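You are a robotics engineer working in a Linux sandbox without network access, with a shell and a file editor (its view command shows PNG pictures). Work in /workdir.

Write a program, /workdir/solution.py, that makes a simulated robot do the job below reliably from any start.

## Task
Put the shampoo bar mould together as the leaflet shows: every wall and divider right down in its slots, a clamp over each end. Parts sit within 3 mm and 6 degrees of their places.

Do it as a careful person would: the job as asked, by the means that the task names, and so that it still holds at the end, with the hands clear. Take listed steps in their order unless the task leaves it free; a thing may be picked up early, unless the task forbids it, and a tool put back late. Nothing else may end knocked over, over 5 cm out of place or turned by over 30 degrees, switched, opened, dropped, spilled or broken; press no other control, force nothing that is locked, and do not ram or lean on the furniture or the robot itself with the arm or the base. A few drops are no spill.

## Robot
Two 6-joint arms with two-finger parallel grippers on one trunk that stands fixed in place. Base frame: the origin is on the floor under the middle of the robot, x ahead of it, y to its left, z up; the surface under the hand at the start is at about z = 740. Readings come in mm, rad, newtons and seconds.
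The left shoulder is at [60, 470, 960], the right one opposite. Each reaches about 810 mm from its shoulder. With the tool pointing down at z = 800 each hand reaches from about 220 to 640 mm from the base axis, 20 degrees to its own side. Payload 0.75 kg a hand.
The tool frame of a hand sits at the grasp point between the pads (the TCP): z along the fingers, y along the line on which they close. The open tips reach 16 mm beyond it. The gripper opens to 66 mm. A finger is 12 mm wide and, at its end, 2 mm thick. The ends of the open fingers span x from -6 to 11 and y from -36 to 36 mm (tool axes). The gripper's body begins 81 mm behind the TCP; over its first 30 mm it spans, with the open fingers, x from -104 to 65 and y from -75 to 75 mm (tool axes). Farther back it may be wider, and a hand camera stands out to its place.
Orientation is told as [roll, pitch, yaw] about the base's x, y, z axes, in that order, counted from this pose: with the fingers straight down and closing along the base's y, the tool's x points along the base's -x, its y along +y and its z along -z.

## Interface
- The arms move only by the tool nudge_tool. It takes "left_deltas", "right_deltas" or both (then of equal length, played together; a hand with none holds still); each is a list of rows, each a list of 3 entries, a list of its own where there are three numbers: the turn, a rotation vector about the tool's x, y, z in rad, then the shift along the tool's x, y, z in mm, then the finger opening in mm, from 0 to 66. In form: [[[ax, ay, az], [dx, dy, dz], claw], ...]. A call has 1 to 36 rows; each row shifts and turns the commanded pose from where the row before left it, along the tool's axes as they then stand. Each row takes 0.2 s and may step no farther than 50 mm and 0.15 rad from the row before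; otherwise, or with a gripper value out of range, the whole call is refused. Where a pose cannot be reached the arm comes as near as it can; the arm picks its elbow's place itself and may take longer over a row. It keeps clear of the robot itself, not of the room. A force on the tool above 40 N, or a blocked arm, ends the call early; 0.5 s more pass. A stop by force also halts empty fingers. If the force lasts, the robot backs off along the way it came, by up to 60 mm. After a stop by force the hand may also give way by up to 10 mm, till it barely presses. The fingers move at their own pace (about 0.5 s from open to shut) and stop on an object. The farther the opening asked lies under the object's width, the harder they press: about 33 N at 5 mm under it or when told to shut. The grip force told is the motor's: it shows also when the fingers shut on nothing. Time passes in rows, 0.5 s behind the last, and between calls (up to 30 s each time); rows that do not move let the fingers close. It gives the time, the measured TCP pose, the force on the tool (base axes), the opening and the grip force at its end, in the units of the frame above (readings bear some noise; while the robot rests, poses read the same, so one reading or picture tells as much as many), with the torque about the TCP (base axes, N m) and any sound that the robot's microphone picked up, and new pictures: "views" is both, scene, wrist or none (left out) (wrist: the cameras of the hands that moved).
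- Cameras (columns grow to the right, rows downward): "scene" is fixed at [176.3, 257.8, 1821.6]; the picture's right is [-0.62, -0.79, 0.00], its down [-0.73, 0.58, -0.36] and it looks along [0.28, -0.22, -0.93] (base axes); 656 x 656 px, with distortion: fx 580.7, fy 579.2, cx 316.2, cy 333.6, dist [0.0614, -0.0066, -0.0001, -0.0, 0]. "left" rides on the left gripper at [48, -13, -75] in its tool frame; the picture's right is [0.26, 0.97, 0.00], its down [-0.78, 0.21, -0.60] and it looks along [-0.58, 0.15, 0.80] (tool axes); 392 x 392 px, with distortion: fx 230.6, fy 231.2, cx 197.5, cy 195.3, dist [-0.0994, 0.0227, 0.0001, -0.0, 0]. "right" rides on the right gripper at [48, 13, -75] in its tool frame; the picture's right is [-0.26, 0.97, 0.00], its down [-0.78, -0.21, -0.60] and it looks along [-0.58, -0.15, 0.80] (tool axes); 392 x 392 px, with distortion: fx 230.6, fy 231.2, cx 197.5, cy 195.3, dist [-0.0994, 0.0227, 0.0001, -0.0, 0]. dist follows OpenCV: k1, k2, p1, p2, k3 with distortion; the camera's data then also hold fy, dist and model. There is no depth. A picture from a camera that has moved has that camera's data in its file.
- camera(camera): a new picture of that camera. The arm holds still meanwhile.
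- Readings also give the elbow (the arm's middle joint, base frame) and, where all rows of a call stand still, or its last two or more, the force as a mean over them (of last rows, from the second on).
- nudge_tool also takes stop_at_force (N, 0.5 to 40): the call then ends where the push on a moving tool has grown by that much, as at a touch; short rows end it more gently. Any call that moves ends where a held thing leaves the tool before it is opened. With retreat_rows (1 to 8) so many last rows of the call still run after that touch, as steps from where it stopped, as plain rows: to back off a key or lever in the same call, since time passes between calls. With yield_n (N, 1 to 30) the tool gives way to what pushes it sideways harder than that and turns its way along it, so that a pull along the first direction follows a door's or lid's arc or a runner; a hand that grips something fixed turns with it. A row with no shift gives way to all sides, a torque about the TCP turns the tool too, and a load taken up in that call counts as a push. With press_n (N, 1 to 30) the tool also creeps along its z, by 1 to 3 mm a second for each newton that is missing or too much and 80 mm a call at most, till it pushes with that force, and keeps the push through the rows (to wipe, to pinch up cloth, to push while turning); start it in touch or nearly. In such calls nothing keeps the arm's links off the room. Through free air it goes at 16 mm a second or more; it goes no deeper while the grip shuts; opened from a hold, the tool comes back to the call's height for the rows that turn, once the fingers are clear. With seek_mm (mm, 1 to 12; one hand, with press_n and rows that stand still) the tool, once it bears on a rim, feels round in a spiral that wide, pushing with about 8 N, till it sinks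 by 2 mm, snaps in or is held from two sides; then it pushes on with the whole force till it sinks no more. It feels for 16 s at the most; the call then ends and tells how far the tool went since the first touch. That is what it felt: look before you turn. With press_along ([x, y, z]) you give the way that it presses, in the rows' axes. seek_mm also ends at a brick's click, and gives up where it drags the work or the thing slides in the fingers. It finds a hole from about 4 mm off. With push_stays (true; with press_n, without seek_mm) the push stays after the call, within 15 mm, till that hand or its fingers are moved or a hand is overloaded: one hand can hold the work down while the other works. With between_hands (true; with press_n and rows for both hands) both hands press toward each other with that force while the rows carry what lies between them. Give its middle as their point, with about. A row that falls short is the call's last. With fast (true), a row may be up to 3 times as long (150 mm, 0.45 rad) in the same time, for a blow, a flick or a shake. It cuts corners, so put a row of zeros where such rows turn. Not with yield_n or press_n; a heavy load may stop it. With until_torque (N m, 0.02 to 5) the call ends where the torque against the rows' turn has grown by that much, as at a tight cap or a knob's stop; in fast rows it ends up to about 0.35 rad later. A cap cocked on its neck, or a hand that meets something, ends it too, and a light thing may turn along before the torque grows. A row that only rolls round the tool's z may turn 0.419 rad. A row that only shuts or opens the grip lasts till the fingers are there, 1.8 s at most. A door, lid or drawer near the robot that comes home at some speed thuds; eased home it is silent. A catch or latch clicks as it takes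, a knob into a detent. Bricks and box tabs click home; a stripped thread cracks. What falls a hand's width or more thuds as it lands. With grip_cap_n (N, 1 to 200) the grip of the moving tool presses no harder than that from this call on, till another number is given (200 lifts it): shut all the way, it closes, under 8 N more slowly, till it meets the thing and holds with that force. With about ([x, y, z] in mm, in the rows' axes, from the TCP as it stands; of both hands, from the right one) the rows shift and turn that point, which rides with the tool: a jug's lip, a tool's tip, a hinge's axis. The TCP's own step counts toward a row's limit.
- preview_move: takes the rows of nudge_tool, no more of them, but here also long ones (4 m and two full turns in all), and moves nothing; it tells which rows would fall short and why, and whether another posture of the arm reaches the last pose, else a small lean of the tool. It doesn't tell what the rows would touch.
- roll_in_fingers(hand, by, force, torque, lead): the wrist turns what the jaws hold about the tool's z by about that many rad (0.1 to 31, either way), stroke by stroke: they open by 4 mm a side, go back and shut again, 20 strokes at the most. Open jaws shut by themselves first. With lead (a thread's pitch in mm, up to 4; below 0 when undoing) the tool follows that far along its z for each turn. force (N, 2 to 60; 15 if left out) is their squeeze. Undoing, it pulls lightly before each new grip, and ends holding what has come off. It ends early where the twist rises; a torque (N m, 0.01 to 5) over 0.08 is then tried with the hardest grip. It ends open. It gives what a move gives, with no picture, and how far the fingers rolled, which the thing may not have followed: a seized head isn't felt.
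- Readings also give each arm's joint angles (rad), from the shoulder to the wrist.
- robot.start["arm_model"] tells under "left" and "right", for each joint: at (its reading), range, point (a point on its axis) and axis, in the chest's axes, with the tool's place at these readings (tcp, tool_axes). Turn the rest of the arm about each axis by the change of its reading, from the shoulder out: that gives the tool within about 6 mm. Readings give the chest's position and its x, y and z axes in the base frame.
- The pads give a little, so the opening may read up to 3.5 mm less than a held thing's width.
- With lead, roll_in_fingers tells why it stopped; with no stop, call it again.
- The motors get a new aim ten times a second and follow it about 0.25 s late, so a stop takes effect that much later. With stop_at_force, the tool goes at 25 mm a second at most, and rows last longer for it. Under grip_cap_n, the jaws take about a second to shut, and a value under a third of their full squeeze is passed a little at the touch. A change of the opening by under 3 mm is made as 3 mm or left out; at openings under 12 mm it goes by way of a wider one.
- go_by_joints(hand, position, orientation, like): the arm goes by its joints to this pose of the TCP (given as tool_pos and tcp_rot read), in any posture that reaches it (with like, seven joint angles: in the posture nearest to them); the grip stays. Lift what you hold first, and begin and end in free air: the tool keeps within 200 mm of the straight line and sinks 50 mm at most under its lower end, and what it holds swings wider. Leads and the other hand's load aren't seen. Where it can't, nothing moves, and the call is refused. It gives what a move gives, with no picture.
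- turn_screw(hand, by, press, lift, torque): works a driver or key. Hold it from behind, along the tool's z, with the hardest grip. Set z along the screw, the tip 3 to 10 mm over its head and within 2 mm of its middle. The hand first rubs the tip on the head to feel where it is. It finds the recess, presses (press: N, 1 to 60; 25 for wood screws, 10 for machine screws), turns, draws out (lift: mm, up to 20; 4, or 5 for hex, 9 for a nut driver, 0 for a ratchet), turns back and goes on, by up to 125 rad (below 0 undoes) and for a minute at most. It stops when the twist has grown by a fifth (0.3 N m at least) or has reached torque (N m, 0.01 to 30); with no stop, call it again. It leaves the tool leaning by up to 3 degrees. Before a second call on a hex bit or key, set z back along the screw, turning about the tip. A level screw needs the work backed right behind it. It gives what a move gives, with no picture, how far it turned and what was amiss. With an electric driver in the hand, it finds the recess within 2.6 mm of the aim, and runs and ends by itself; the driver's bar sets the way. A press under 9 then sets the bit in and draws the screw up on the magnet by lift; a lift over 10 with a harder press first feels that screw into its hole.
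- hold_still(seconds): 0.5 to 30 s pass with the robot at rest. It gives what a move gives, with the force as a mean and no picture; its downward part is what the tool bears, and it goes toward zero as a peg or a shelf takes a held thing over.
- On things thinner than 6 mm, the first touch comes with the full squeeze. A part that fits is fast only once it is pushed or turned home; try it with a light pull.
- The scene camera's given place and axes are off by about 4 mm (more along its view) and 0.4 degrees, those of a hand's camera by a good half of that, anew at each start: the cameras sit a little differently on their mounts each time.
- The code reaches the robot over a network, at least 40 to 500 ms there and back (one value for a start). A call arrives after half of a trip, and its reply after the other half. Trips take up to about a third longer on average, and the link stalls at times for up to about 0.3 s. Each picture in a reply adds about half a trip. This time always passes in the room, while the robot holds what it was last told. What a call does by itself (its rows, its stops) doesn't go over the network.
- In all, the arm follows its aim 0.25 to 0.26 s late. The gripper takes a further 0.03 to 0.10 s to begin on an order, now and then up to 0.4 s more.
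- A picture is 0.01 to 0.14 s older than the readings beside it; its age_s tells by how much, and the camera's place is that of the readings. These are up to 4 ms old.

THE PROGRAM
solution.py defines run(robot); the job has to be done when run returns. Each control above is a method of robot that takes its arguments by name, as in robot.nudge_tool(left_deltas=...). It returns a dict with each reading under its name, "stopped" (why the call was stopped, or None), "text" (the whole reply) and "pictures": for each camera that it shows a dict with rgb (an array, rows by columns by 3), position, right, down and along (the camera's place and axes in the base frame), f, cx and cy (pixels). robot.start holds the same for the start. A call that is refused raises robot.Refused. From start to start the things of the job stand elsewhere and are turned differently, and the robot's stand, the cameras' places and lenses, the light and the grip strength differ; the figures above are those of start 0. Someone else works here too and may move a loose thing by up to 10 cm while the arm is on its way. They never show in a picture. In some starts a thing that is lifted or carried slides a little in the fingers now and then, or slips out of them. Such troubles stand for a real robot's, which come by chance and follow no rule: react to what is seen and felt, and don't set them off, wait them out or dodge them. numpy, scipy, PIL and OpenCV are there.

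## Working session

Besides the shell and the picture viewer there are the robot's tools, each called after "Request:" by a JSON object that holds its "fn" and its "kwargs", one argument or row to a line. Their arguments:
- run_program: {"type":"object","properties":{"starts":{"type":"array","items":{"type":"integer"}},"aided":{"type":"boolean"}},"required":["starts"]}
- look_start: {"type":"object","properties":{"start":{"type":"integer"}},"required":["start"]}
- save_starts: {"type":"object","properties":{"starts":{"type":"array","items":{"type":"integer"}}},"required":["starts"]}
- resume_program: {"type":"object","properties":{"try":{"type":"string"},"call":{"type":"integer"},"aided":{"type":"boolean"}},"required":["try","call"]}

Start 0 reads:
time_s: 0.0
left_tool_pos: [317.6, 155.0, 1065.4]
left_tcp_rot: [0.012, 0.009, -0.002]
left_contact_force: [-0.5, -0.1, 0.1]
left_ft_torque: [-0.01, -0.01, 0.01]
left_width: 66.1
left_finger_force: 0.0
left_joint angles: [0.885, 0.175, 0.0, 1.33, 0.0, 1.653, 0.881]
left_elbow: [130.2, 384.0, 1244.9]
right_tool_pos: [309.7, -170.6, 1052.9]
right_tcp_rot: [-0.01, 0.009, 0.005]
right_contact_force: [0.0, -0.3, -0.8]
right_ft_torque: [0.03, -0.01, -0.02]
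right_width: 66.1
right_finger_force: 0.0
right_joint angles: [0.876, 0.112, 0.0, 1.456, 0.0, 1.59, 0.871]
right_elbow: [118.9, -399.1, 1252.0]
chest position: [-0.1, 0.1, 960.1]
chest axes: [[1.0, 0.0004, 0.0], [-0.0004, 1.0, 0.0], [0.0, 0.0, 1.0]]
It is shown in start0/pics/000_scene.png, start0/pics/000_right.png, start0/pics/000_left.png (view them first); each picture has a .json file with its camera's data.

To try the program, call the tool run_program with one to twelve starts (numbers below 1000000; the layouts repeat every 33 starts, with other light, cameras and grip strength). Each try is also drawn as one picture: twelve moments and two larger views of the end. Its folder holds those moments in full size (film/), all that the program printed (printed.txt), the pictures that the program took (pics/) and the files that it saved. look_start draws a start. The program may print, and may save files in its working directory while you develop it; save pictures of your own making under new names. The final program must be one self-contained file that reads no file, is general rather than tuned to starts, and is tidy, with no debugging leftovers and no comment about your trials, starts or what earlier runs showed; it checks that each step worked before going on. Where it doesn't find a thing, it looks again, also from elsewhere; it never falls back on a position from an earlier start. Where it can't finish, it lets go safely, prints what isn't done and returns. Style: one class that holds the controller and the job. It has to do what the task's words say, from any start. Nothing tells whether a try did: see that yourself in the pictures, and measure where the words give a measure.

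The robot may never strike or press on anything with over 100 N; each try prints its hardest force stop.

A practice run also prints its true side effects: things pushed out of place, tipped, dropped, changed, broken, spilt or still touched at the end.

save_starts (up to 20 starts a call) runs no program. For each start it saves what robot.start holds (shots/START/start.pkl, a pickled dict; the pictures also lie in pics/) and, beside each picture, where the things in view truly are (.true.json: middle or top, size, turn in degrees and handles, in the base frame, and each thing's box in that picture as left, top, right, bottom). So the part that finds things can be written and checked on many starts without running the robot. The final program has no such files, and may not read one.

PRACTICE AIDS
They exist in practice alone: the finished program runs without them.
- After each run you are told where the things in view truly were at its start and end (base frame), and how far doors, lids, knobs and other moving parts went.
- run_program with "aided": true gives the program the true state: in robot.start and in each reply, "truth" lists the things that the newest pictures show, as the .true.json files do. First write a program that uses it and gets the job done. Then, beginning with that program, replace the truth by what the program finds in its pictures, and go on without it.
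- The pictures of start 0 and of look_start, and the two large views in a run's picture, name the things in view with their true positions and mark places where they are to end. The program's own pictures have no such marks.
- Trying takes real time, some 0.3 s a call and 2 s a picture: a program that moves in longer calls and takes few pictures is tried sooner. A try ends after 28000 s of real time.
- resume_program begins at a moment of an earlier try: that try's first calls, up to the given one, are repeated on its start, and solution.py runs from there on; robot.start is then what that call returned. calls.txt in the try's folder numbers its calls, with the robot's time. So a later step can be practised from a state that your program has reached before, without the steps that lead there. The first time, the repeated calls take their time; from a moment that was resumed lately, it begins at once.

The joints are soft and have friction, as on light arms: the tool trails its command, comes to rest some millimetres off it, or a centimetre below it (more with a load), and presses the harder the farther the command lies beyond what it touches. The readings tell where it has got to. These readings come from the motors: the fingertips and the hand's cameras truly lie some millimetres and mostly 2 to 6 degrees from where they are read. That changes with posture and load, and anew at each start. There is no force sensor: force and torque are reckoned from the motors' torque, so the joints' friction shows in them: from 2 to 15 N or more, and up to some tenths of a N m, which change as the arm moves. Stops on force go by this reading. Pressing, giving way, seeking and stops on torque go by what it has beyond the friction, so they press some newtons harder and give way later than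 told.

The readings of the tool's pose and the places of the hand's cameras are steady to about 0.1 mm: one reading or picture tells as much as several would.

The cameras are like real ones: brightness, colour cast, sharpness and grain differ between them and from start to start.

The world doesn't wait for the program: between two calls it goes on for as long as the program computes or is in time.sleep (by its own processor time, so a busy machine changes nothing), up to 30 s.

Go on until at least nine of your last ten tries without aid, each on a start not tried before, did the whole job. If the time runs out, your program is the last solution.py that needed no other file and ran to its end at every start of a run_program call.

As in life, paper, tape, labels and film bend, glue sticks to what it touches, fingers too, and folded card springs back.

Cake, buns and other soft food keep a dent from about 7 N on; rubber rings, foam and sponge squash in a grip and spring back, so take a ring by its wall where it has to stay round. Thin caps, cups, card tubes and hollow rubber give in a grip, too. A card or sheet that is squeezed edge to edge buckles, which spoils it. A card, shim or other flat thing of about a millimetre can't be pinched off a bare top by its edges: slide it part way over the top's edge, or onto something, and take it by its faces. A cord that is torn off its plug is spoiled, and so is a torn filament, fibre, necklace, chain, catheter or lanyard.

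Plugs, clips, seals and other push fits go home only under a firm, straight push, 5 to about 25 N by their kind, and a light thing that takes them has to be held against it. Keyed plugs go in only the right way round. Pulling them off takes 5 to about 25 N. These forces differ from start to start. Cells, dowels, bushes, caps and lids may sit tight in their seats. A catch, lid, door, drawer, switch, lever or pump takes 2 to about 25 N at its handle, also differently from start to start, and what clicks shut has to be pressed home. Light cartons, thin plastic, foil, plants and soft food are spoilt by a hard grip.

```bash
cd /workdir; ls -laR . | head -50; cat start0/pics/*.json; nproc; free -g; python3 -c "import cv2, scipy, numpy; print(cv2.__version__, scipy.__version__, numpy.__version__)"
```

```text
.:
total 16
drwxr-xr-x  4 agent agent 4096 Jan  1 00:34 .
drwxr-xr-x 22 root  root  4096 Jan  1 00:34 ..
drwxr-xr-x  2 agent agent 4096 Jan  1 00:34 pics
drwxr-xr-x  3 agent agent 4096 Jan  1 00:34 start0

./pics:
total 8
drwxr-xr-x 2 agent agent 4096 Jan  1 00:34 .
drwxr-xr-x 4 agent agent 4096 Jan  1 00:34 ..

./start0:
total 12
drwxr-xr-x 3 agent agent 4096 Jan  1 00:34 .
drwxr-xr-x 4 agent agent 4096 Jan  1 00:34 ..
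drwxr-xr-x 2 agent agent 4096 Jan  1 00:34 pics

./start0/pics:
total 1072
drwxr-xr-x 2 agent agent   4096 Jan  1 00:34 .
drwxr-xr-x 3 agent agent   4096 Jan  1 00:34 ..
-rw-r--r-- 1 agent agent    270 Jan  1  1970 000_left.json
-rw-r--r-- 1 agent agent 245107 Jan  1  1970 000_left.png
-rw-r--r-- 1 agent agent    275 Jan  1  1970 000_right.json
-rw-r--r-- 1 agent agent 237485 Jan  1  1970 000_right.png
-rw-r--r-- 1 agent agent    274 Jan  1  1970 000_scene.json
-rw-r--r-- 1 agent agent 591348 Jan  1  1970 000_scene.png
{"position": [270.8, 140.6, 1140.2], "right": [-0.2526, 0.9674, 0.013], "down": [0.7812, 0.1961, 0.5927], "along": [0.5709, 0.1598, -0.8053], "f": 230.6, "cx": 197.5, "cy": 195.3, "fy": 231.2, "dist": [-0.0994, 0.0227, 0.0001, -0.0, 0], "model": "radial", "age_s": 0.13}{"position": [263.3, -157.0, 1128.4], "right": [0.2526, 0.9675, -0.0138], "down": [0.7817, -0.1956, 0.5921], "along": [0.5702, -0.1604, -0.8057], "f": 230.6, "cx": 197.5, "cy": 195.3, "fy": 231.2, "dist": [-0.0994, 0.0227, 0.0001, -0.0, 0], "model": "radial", "age_s": 0.104}{"position": [176.3, 257.8, 1821.6], "right": [-0.6189, -0.7855, 0.0], "down": [-0.7329, 0.5775, -0.3597], "along": [0.2825, -0.2226, -0.9331], "f": 580.7, "cx": 316.2, "cy": 333.6, "fy": 579.2, "dist": [0.0614, -0.0066, -0.0001, -0.0, 0], "model": "radial", "age_s": 0.137}2
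               total        used        free      shared  buff/cache   available
Mem:               3           0           3           0           0           3
Swap:              0           0           0
4.12.0 1.16.1 2.3.5
```

View /workdir/start0/pics/000_scene.png

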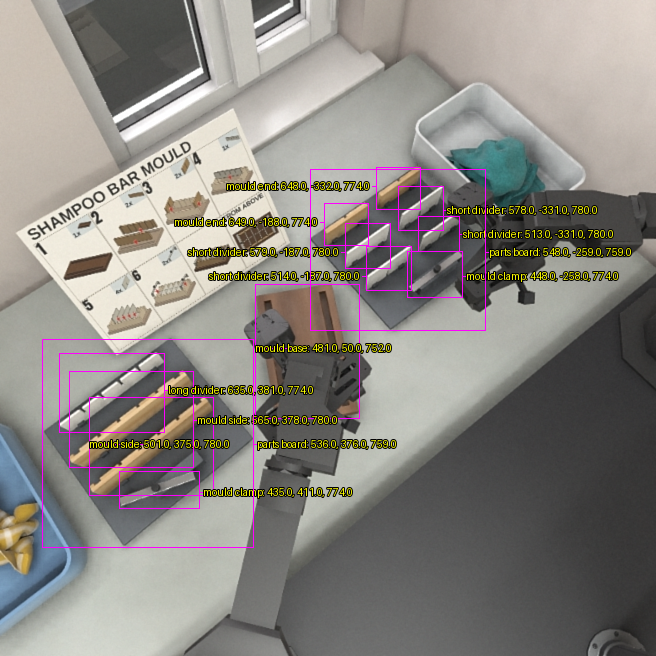

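View /workdir/start0/pics/000_right.png

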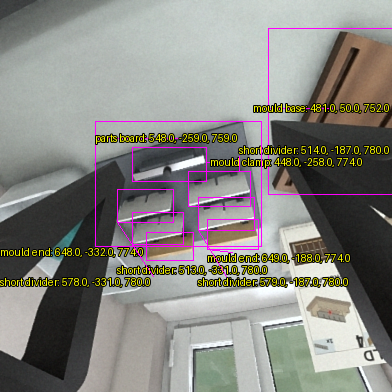

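View /workdir/start0/pics/000_left.png

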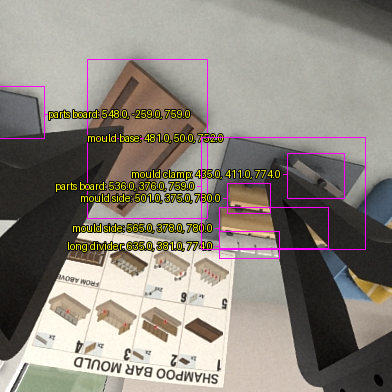

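Request:
{"fn": "save_starts", "kwargs": {
  "starts": [0,1,2,3,4,5,6,7,8,9,10,11,12,13,14,15,16,17,18,19]
}}

```text
shots/0: start.pkl, pics/000_scene.true.json, pics/000_right.true.json, pics/000_left.true.json
shots/1: start.pkl, pics/000_scene.true.json, pics/000_right.true.json, pics/000_left.true.json
shots/2: start.pkl, pics/000_scene.true.json, pics/000_right.true.json, pics/000_left.true.json
shots/3: start.pkl, pics/000_scene.true.json, pics/000_right.true.json, pics/000_left.true.json
shots/4: start.pkl, pics/000_scene.true.json, pics/000_right.true.json, pics/000_left.true.json
shots/5: start.pkl, pics/000_scene.true.json, pics/000_right.true.json, pics/000_left.true.json
shots/6: start.pkl, pics/000_scene.true.json, pics/000_right.true.json, pics/000_left.true.json
shots/7: start.pkl, pics/000_scene.true.json, pics/000_right.true.json, pics/000_left.true.json
shots/8: start.pkl, pics/000_scene.true.json, pics/000_right.true.json, pics/000_left.true.json
shots/9: start.pkl, pics/000_scene.true.json, pics/000_right.true.json, pics/000_left.true.json
shots/10: start.pkl, pics/000_scene.true.json, pics/000_right.true.json, pics/000_left.true.json
shots/11: start.pkl, pics/000_scene.true.json, pics/000_right.true.json, pics/000_left.true.json
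shots/12: start.pkl, pics/000_scene.true.json, pics/000_right.true.json, pics/000_left.true.json
shots/13: start.pkl, pics/000_scene.true.json, pics/000_right.true.json, pics/000_left.true.json
shots/14: start.pkl, pics/000_scene.true.json, pics/000_right.true.json, pics/000_left.true.json
shots/15: start.pkl, pics/000_scene.true.json, pics/000_right.true.json, pics/000_left.true.json
shots/16: start.pkl, pics/000_scene.true.json, pics/000_right.true.json, pics/000_left.true.json
shots/17: start.pkl, pics/000_scene.true.json, pics/000_right.true.json, pics/000_left.true.json
shots/18: start.pkl, pics/000_scene.true.json, pics/000_right.true.json, pics/000_left.true.json
shots/19: start.pkl, pics/000_scene.true.json, pics/000_right.true.json, pics/000_left.true.json
```

Request:
{"fn": "look_start", "kwargs": {
  "start": 1
}}

```text
time_s: 0.0
left_tool_pos: [276.8, 82.4, 1085.0]
left_tcp_rot: [0.014, 0.007, -0.005]
left_contact_force: [-0.2, 0.2, -0.6]
left_ft_torque: [-0.01, 0.02, -0.02]
left_width: 65.9
left_finger_force: 0.1
left_joint angles: [1.061, 0.33, 0.0, 1.038, 0.0, 1.789, 1.056]
left_elbow: [135.1, 335.8, 1224.0]
right_tool_pos: [450.4, -274.0, 982.0]
right_tcp_rot: [-0.007, 0.014, 0.004]
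right_contact_force: [-0.2, 0.1, 0.0]
right_ft_torque: [-0.02, -0.01, 0.0]
right_width: 65.9
right_finger_force: 0.0
right_joint angles: [0.466, 0.295, 0.0, 1.438, 0.0, 1.426, 0.461]
right_elbow: [189.0, -405.1, 1230.1]
chest position: [0.1, 0.1, 960.1]
chest axes: [[1.0, 0.0, 0.0], [0.0, 1.0, 0.0], [0.0, 0.0, 1.0]]
pictures: runs/002_start1/pics/000_scene.png, runs/002_start1/pics/000_right.png, runs/002_start1/pics/000_left.png
```

```bash
cd /workdir; ls -R shots/0 runs; cat shots/0/pics/000_scene.true.json; python3 -c "
import pickle
d=pickle.load(open('shots/0/start.pkl','rb'))
for k,v in d.items():
    if k=='pictures':
        for c,p in v.items(): print(c,{a:(b if a!='rgb' else b.shape) for a,b in p.items()})
    else: print(k,repr(v))
"
```

```text
runs:
002_start1

runs/002_start1:
pics

runs/002_start1/pics:
000_left.json
000_left.png
000_right.json
000_right.png
000_scene.json
000_scene.png

shots/0:
pics
start.pkl

shots/0/pics:
000_left.json
000_left.png
000_left.true.json
000_right.json
000_right.png
000_right.true.json
000_scene.json
000_scene.png
000_scene.true.json
{"time_s": 0.0, "things": [{"name": "mould base", "centre": [481.0, 50.0, 752.0], "size": [270.0, 156.0, 24.0], "yaw": -28.0, "tilt": 0, "foot_top_z": [740.0, 764.0], "box": [255, 284, 359, 418]}, {"name": "mould side", "centre": [501.0, 375.0, 780.0], "size": [240.0, 12.0, 62.0], "yaw": -88.0, "tilt": 0, "foot_top_z": [749.0, 811.0], "box": [89, 397, 213, 495]}, {"name": "mould end", "centre": [649.0, -188.0, 774.0], "size": [108.0, 10.0, 50.0], "yaw": -90.0, "tilt": 0, "foot_top_z": [749.0, 799.0], "box": [324, 203, 368, 245]}, {"name": "mould clamp", "centre": [448.0, -258.0, 774.0], "size": [134.0, 14.0, 46.0], "yaw": -90.0, "tilt": 0, "foot_top_z": [751.0, 797.0], "box": [407, 251, 462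, 297]}, {"name": "mould side", "centre": [565.0, 378.0, 780.0], "size": [240.0, 12.0, 62.0], "yaw": -88.0, "tilt": 0, "foot_top_z": [749.0, 811.0], "box": [69, 371, 193, 467]}, {"name": "mould end", "centre": [648.0, -332.0, 774.0], "size": [108.0, 10.0, 50.0], "yaw": -90.0, "tilt": 0, "foot_top_z": [749.0, 799.0], "box": [376, 167, 420, 209]}, {"name": "mould clamp", "centre": [435.0, 411.0, 774.0], "size": [134.0, 14.0, 46.0], "yaw": 72.0, "tilt": 0, "foot_top_z": [751.0, 797.0], "box": [119, 471, 199, 508]}, {"name": "long divider", "centre": [635.0, 381.0, 774.0], "size": [209.0, 4.0, 50.0], "yaw": -88.0, "tilt": 0, "foot_top_z": [749.0, 799.0], "box": [59, 353, 164, 432]}, {"name": "short divider", "centre": [514.0, -187.0, 780.0], "size": [109.0, 4.0, 62.0], "yaw": -90.0, "tilt": 0, "foot_top_z": [749.0, 811.0], "box": [366, 246, 411, 290]}, {"name": "short divider", "centre": [513.0, -331.0, 780.0], "size": [109.0, 4.0, 62.0], "yaw": -90.0, "tilt": 0, "foot_top_z": [749.0, 811.0], "box": [418, 216, 459, 251]}, {"name": "short divider", "centre": [579.0, -187.0, 780.0], "size": [109.0, 4.0, 62.0], "yaw": -90.0, "tilt": 0, "foot_top_z": [749.0, 811.0], "box": [345, 223, 390, 268]}, {"name": "short divider", "centre": [578.0, -331.0, 780.0], "size": [109.0, 4.0, 62.0], "yaw": -90.0, "tilt": 0, "foot_top_z": [749.0, 811.0], "box": [398, 186, 443, 230]}, {"name": "parts board", "centre": [548.0, -259.0, 759.0], "size": [285.0, 265.0, 38.0], "yaw": -90.0, "tilt": 0, "foot_top_z": [740.0, 778.0], "box": [310, 169, 485, 330]}, {"name": "parts board", "centre": [536.0, 376.0, 759.0], "size": [285.0, 265.0, 38.0], "yaw": -88.0, "tilt": 0, "foot_top_z": [740.0, 778.0], "box": [42, 339, 253, 547]}]}stopped None
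text 'time_s: 0.0\nleft_tool_pos: [317.6, 155.0, 1065.4]\nleft_tcp_rot: [0.012, 0.009, -0.002]\nleft_contact_force: [-0.5, -0.1, 0.1]\nleft_ft_torque: [-0.01, -0.01, 0.01]\nleft_width: 66.1\nleft_finger_force: 0.0\nleft_joint angles: [0.885, 0.175, 0.0, 1.33, 0.0, 1.653, 0.881]\nleft_elbow: [130.2, 384.0, 1244.9]\nright_tool_pos: [309.7, -170.6, 1052.9]\nright_tcp_rot: [-0.01, 0.009, 0.005]\nright_contact_force: [0.0, -0.3, -0.8]\nright_ft_torque: [0.03, -0.01, -0.02]\nright_width: 66.1\nright_finger_force: 0.0\nright_joint angles: [0.876, 0.112, 0.0, 1.456, 0.0, 1.59, 0.871]\nright_elbow: [118.9, -399.1, 1252.0]\nchest position: [-0.1, 0.1, 960.1]\nchest axes: [[1.0, 0.0004, 0.0], [-0.0004, 1.0, 0.0], [0.0, 0.0, 1.0]]'
time_s 0.0
left_tool_pos [317.6, 155.0, 1065.4]
left_tcp_rot [0.012, 0.009, -0.002]
left_contact_force [-0.5, -0.1, 0.1]
left_ft_torque [-0.01, -0.01, 0.01]
left_width 66.1
left_finger_force 0.0
left_joint angles [0.885, 0.175, 0.0, 1.33, 0.0, 1.653, 0.881]
left_elbow [130.2, 384.0, 1244.9]
right_tool_pos [309.7, -170.6, 1052.9]
right_tcp_rot [-0.01, 0.009, 0.005]
right_contact_force [0.0, -0.3, -0.8]
right_ft_torque [0.03, -0.01, -0.02]
right_width 66.1
right_finger_force 0.0
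right_joint angles [0.876, 0.112, 0.0, 1.456, 0.0, 1.59, 0.871]
right_elbow [118.9, -399.1, 1252.0]
chest position [-0.1, 0.1, 960.1]
chest axes [[1.0, 0.0004, 0.0], [-0.0004, 1.0, 0.0], [0.0, 0.0, 1.0]]
scene {'position': array([ 176.3,  257.8, 1821.6]), 'right': array([-0.6189, -0.7855,  0.    ]), 'down': array([-0.7329,  0.5775, -0.3597]), 'along': array([ 0.2825, -0.2226, -0.9331]), 'f': 580.7, 'cx': 316.2, 'cy': 333.6, 'fy': 579.2, 'dist': array([ 0.0614, -0.0066, -0.0001, -0.    ,  0.    ]), 'model': 'radial', 'age_s': 0.137, 'rgb': (656, 656, 3)}
right {'position': array([ 263.3, -157. , 1128.4]), 'right': array([ 0.2526,  0.9675, -0.0138]), 'down': array([ 0.7817, -0.1956,  0.5921]), 'along': array([ 0.5702, -0.1604, -0.8057]), 'f': 230.6, 'cx': 197.5, 'cy': 195.3, 'fy': 231.2, 'dist': array([-0.0994,  0.0227,  0.0001, -0.    ,  0.    ]), 'model': 'radial', 'age_s': 0.104, 'rgb': (392, 392, 3)}
left {'position': array([ 270.8,  140.6, 1140.2]), 'right': array([-0.2526,  0.9674,  0.013 ]), 'down': array([0.7812, 0.1961, 0.5927]), 'along': array([ 0.5709,  0.1598, -0.8053]), 'f': 230.6, 'cx': 197.5, 'cy': 195.3, 'fy': 231.2, 'dist': array([-0.0994,  0.0227,  0.0001, -0.    ,  0.    ]), 'model': 'radial', 'age_s': 0.13, 'rgb': (392, 392, 3)}
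arm_model {'left': {'at': [0.88541, 0.17488, 0.0, 1.32907, -0.00052, 1.65318, 0.88191], 'range': [[-3.05433, 3.05433], [-1.81514, 1.22173], [0.0, 0.0], [0.03491, 3.10669], [-3.05433, 3.05433], [-1.8326, 2.19911], [-3.05433, 3.05433]], 'point': [[60.0, 470.0, -48.0], [60.0, 470.0, 0.0], [60.0, 470.0, 0.0], [130.2, 384.2, 285.1], [256.5, 229.7, 298.4], [319.6, 152.5, 305.1], [318.6, 153.8, 200.3]], 'axis': [[0.0, 0.0, -1.0], [0.7742, 0.633, 0.0], [0.0, 0.0, 0.0], [0.7742, 0.633, 0.0], [-0.6316, 0.7724, -0.0667], [0.7741, 0.633, 0.0005], [0.0095, -0.0124, 0.9999]], 'slides': [False, False, False, False, False, False, False], 'tcp': [317.8, 154.9, 105.4], 'tool_axes': [[-1.0, 0.0025, 0.0087], [0.0026, 0.9999, 0.0123], [-0.0087, 0.0124, -0.9999]]}, 'right': {'at': [0.87563, 0.11153, 0.0, 1.45578, 0.00087, 1.58912, 0.87022], 'range': [[-3.05433, 3.05433], [-1.81514, 1.22173], [0.0, 0.0], [0.03491, 3.10669], [-3.05433, 3.05433], [-1.8326, 2.19911], [-3.05433, 3.05433]], 'point': [[60.0, -470.0, -48.0], [60.0, -470.0, 0.0], [60.0, -470.0, 0.0], [119.3, -398.9, 291.5], [247.4, -245.3, 292.2], [311.5, -168.5, 292.5], [310.4, -169.7, 187.8]], 'axis': [[0.0, 0.0, 1.0], [-0.7679, 0.6405, 0.0], [0.0, 0.0, 0.0], [-0.7679, 0.6405, 0.0], [0.6405, 0.7679, 0.0033], [-0.7679, 0.6405, 0.0008], [-0.0102, -0.011, -0.9999]], 'slides': [False, False, False, False, False, False, False], 'tcp': [309.5, -170.7, 92.8], 'tool_axes': [[-0.9999, -0.0045, 0.0095], [-0.0046, 0.9999, -0.011], [-0.0094, -0.011, -0.9999]]}}
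```

View /workdir/runs/002_start1/pics/000_scene.png

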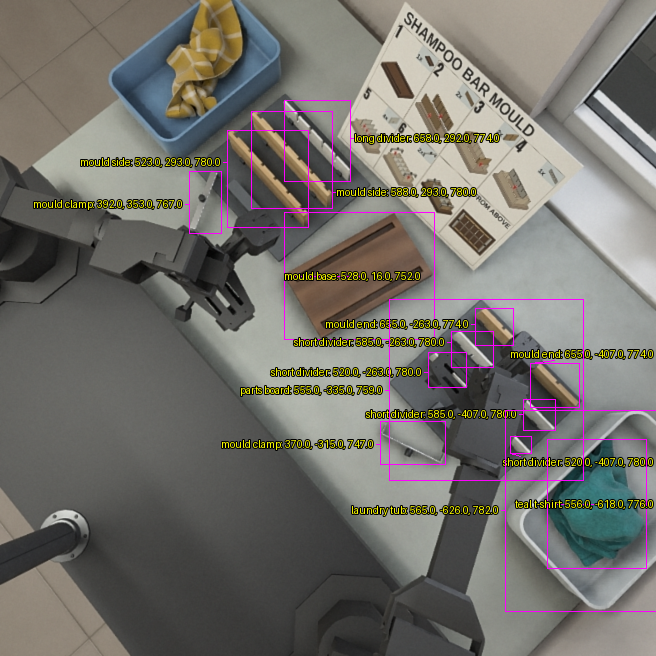

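Request:
{"fn": "save_starts", "kwargs": {
  "starts": [20,21,22,23,24,25,26,27,28,29,30,31,32,33,34,35,36,37,38,39]
}}

```text
shots/20: start.pkl, pics/000_scene.true.json, pics/000_right.true.json, pics/000_left.true.json
shots/21: start.pkl, pics/000_scene.true.json, pics/000_right.true.json, pics/000_left.true.json
shots/22: start.pkl, pics/000_scene.true.json, pics/000_right.true.json, pics/000_left.true.json
shots/23: start.pkl, pics/000_scene.true.json, pics/000_right.true.json, pics/000_left.true.json
shots/24: start.pkl, pics/000_scene.true.json, pics/000_right.true.json, pics/000_left.true.json
shots/25: start.pkl, pics/000_scene.true.json, pics/000_right.true.json, pics/000_left.true.json
shots/26: start.pkl, pics/000_scene.true.json, pics/000_right.true.json, pics/000_left.true.json
shots/27: start.pkl, pics/000_scene.true.json, pics/000_right.true.json, pics/000_left.true.json
shots/28: start.pkl, pics/000_scene.true.json, pics/000_right.true.json, pics/000_left.true.json
shots/29: start.pkl, pics/000_scene.true.json, pics/000_right.true.json, pics/000_left.true.json
shots/30: start.pkl, pics/000_scene.true.json, pics/000_right.true.json, pics/000_left.true.json
shots/31: start.pkl, pics/000_scene.true.json, pics/000_right.true.json, pics/000_left.true.json
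shots/32: start.pkl, pics/000_scene.true.json, pics/000_right.true.json, pics/000_left.true.json
shots/33: start.pkl, pics/000_scene.true.json, pics/000_right.true.json, pics/000_left.true.json
shots/34: start.pkl, pics/000_scene.true.json, pics/000_right.true.json, pics/000_left.true.json
shots/35: start.pkl, pics/000_scene.true.json, pics/000_right.true.json, pics/000_left.true.json
shots/36: start.pkl, pics/000_scene.true.json, pics/000_right.true.json, pics/000_left.true.json
shots/37: start.pkl, pics/000_scene.true.json, pics/000_right.true.json, pics/000_left.true.json
shots/38: start.pkl, pics/000_scene.true.json, pics/000_right.true.json, pics/000_left.true.json
shots/39: start.pkl, pics/000_scene.true.json, pics/000_right.true.json, pics/000_left.true.json
```

```bash
cd /workdir; cat > tab.py <<'E'
import json,sys,pickle
for s in range(40):
    th={}
    try:
        for c in ['scene','left','right']:
            for t in json.load(open(f'shots/{s}/pics/000_{c}.true.json'))['things']:
                th[(t['name'],tuple(t['centre']))]=t
    except Exception as e: continue
    d=pickle.load(open(f'shots/{s}/start.pkl','rb'))
    print('start',s,'cam',d['scene']['position'],d['scene']['f'],d['left']['f'])
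    for k in sorted(th):
        t=th[k]
        if t['name'] in('mould base','mould clamp','parts board') or s<2: print('   ',t['name'],t['centre'],t['size'],t['yaw'],t['tilt'],t['foot_top_z'])
    from collections import Counter
    print('   ',dict(Counter(k[0] for k in th)))
E
python3 tab.py
```

```text
Traceback (most recent call last):
  File "/workdir/tab.py", line 10, in <module>
    print('start',s,'cam',d['scene']['position'],d['scene']['f'],d['left']['f'])
                          ~^^^^^^^^^
KeyError: 'scene'
```

```bash
cd /workdir; sed -i "s/d\['scene'\]/d['pictures']['scene']/g; s/d\['left'\]/d['pictures']['left']/g" tab.py; python3 tab.py
```

```text
start 0 cam [ 176.3  257.8 1821.6] 580.7 230.6
    long divider [635.0, 381.0, 774.0] [209.0, 4.0, 50.0] -88.0 0 [749.0, 799.0]
    mould base [481.0, 50.0, 752.0] [270.0, 156.0, 24.0] -28.0 0 [740.0, 764.0]
    mould clamp [435.0, 411.0, 774.0] [134.0, 14.0, 46.0] 72.0 0 [751.0, 797.0]
    mould clamp [448.0, -258.0, 774.0] [134.0, 14.0, 46.0] -90.0 0 [751.0, 797.0]
    mould end [648.0, -332.0, 774.0] [108.0, 10.0, 50.0] -90.0 0 [749.0, 799.0]
    mould end [649.0, -188.0, 774.0] [108.0, 10.0, 50.0] -90.0 0 [749.0, 799.0]
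    mould side [501.0, 375.0, 780.0] [240.0, 12.0, 62.0] -88.0 0 [749.0, 811.0]
    mould side [565.0, 378.0, 780.0] [240.0, 12.0, 62.0] -88.0 0 [749.0, 811.0]
    parts board [536.0, 376.0, 759.0] [285.0, 265.0, 38.0] -88.0 0 [740.0, 778.0]
    parts board [548.0, -259.0, 759.0] [285.0, 265.0, 38.0] -90.0 0 [740.0, 778.0]
    short divider [513.0, -331.0, 780.0] [109.0, 4.0, 62.0] -90.0 0 [749.0, 811.0]
    short divider [514.0, -187.0, 780.0] [109.0, 4.0, 62.0] -90.0 0 [749.0, 811.0]
    short divider [578.0, -331.0, 780.0] [109.0, 4.0, 62.0] -90.0 0 [749.0, 811.0]
    short divider [579.0, -187.0, 780.0] [109.0, 4.0, 62.0] -90.0 0 [749.0, 811.0]
    {'mould base': 1, 'mould side': 2, 'mould end': 2, 'mould clamp': 2, 'long divider': 1, 'short divider': 4, 'parts board': 2}
start 1 cam [ 258.9 -153.3 1866.3] 542.0 230.6
    laundry tub [565.0, -626.0, 782.0] [200.0, 320.0, 85.0] -90.0 0 [740.0, 825.0]
    long divider [658.0, 292.0, 774.0] [209.0, 4.0, 50.0] -91.0 0 [749.0, 799.0]
    mould base [528.0, 16.0, 752.0] [270.0, 156.0, 24.0] 168.0 0 [740.0, 764.0]
    mould clamp [370.0, -315.0, 747.0] [134.0, 14.0, 46.0] 112.0 90 [740.0, 754.0]
    mould clamp [392.0, 353.0, 767.0] [134.0, 14.0, 46.0] -152.0 4 [740.0, 795.0]
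    mould end [655.0, -407.0, 774.0] [108.0, 10.0, 50.0] -90.0 0 [749.0, 799.0]
    mould end [655.0, -263.0, 774.0] [108.0, 10.0, 50.0] -90.0 0 [749.0, 799.0]
    mould side [523.0, 293.0, 780.0] [240.0, 12.0, 62.0] -91.0 0 [749.0, 811.0]
    mould side [588.0, 293.0, 780.0] [240.0, 12.0, 62.0] -91.0 0 [749.0, 811.0]
    parts board [555.0, -335.0, 759.0] [285.0, 265.0, 38.0] -90.0 0 [740.0, 778.0]
    short divider [520.0, -407.0, 780.0] [109.0, 4.0, 62.0] -90.0 0 [749.0, 811.0]
    short divider [520.0, -263.0, 780.0] [109.0, 4.0, 62.0] -90.0 0 [749.0, 811.0]
    short divider [585.0, -407.0, 780.0] [109.0, 4.0, 62.0] -90.0 0 [749.0, 811.0]
    short divider [585.0, -263.0, 780.0] [109.0, 4.0, 62.0] -90.0 0 [749.0, 811.0]Traceback (most recent call last):
  File "/workdir/tab.py", line 13, in <module>
    if t['name'] in('mould base','mould clamp','parts board') or s<2: print('   ',t['name'],t['centre'],t['size'],t['yaw'],t['tilt'],t['foot_top_z'])
                                                                                                        ~^^^^^^^^
KeyError: 'size'
```

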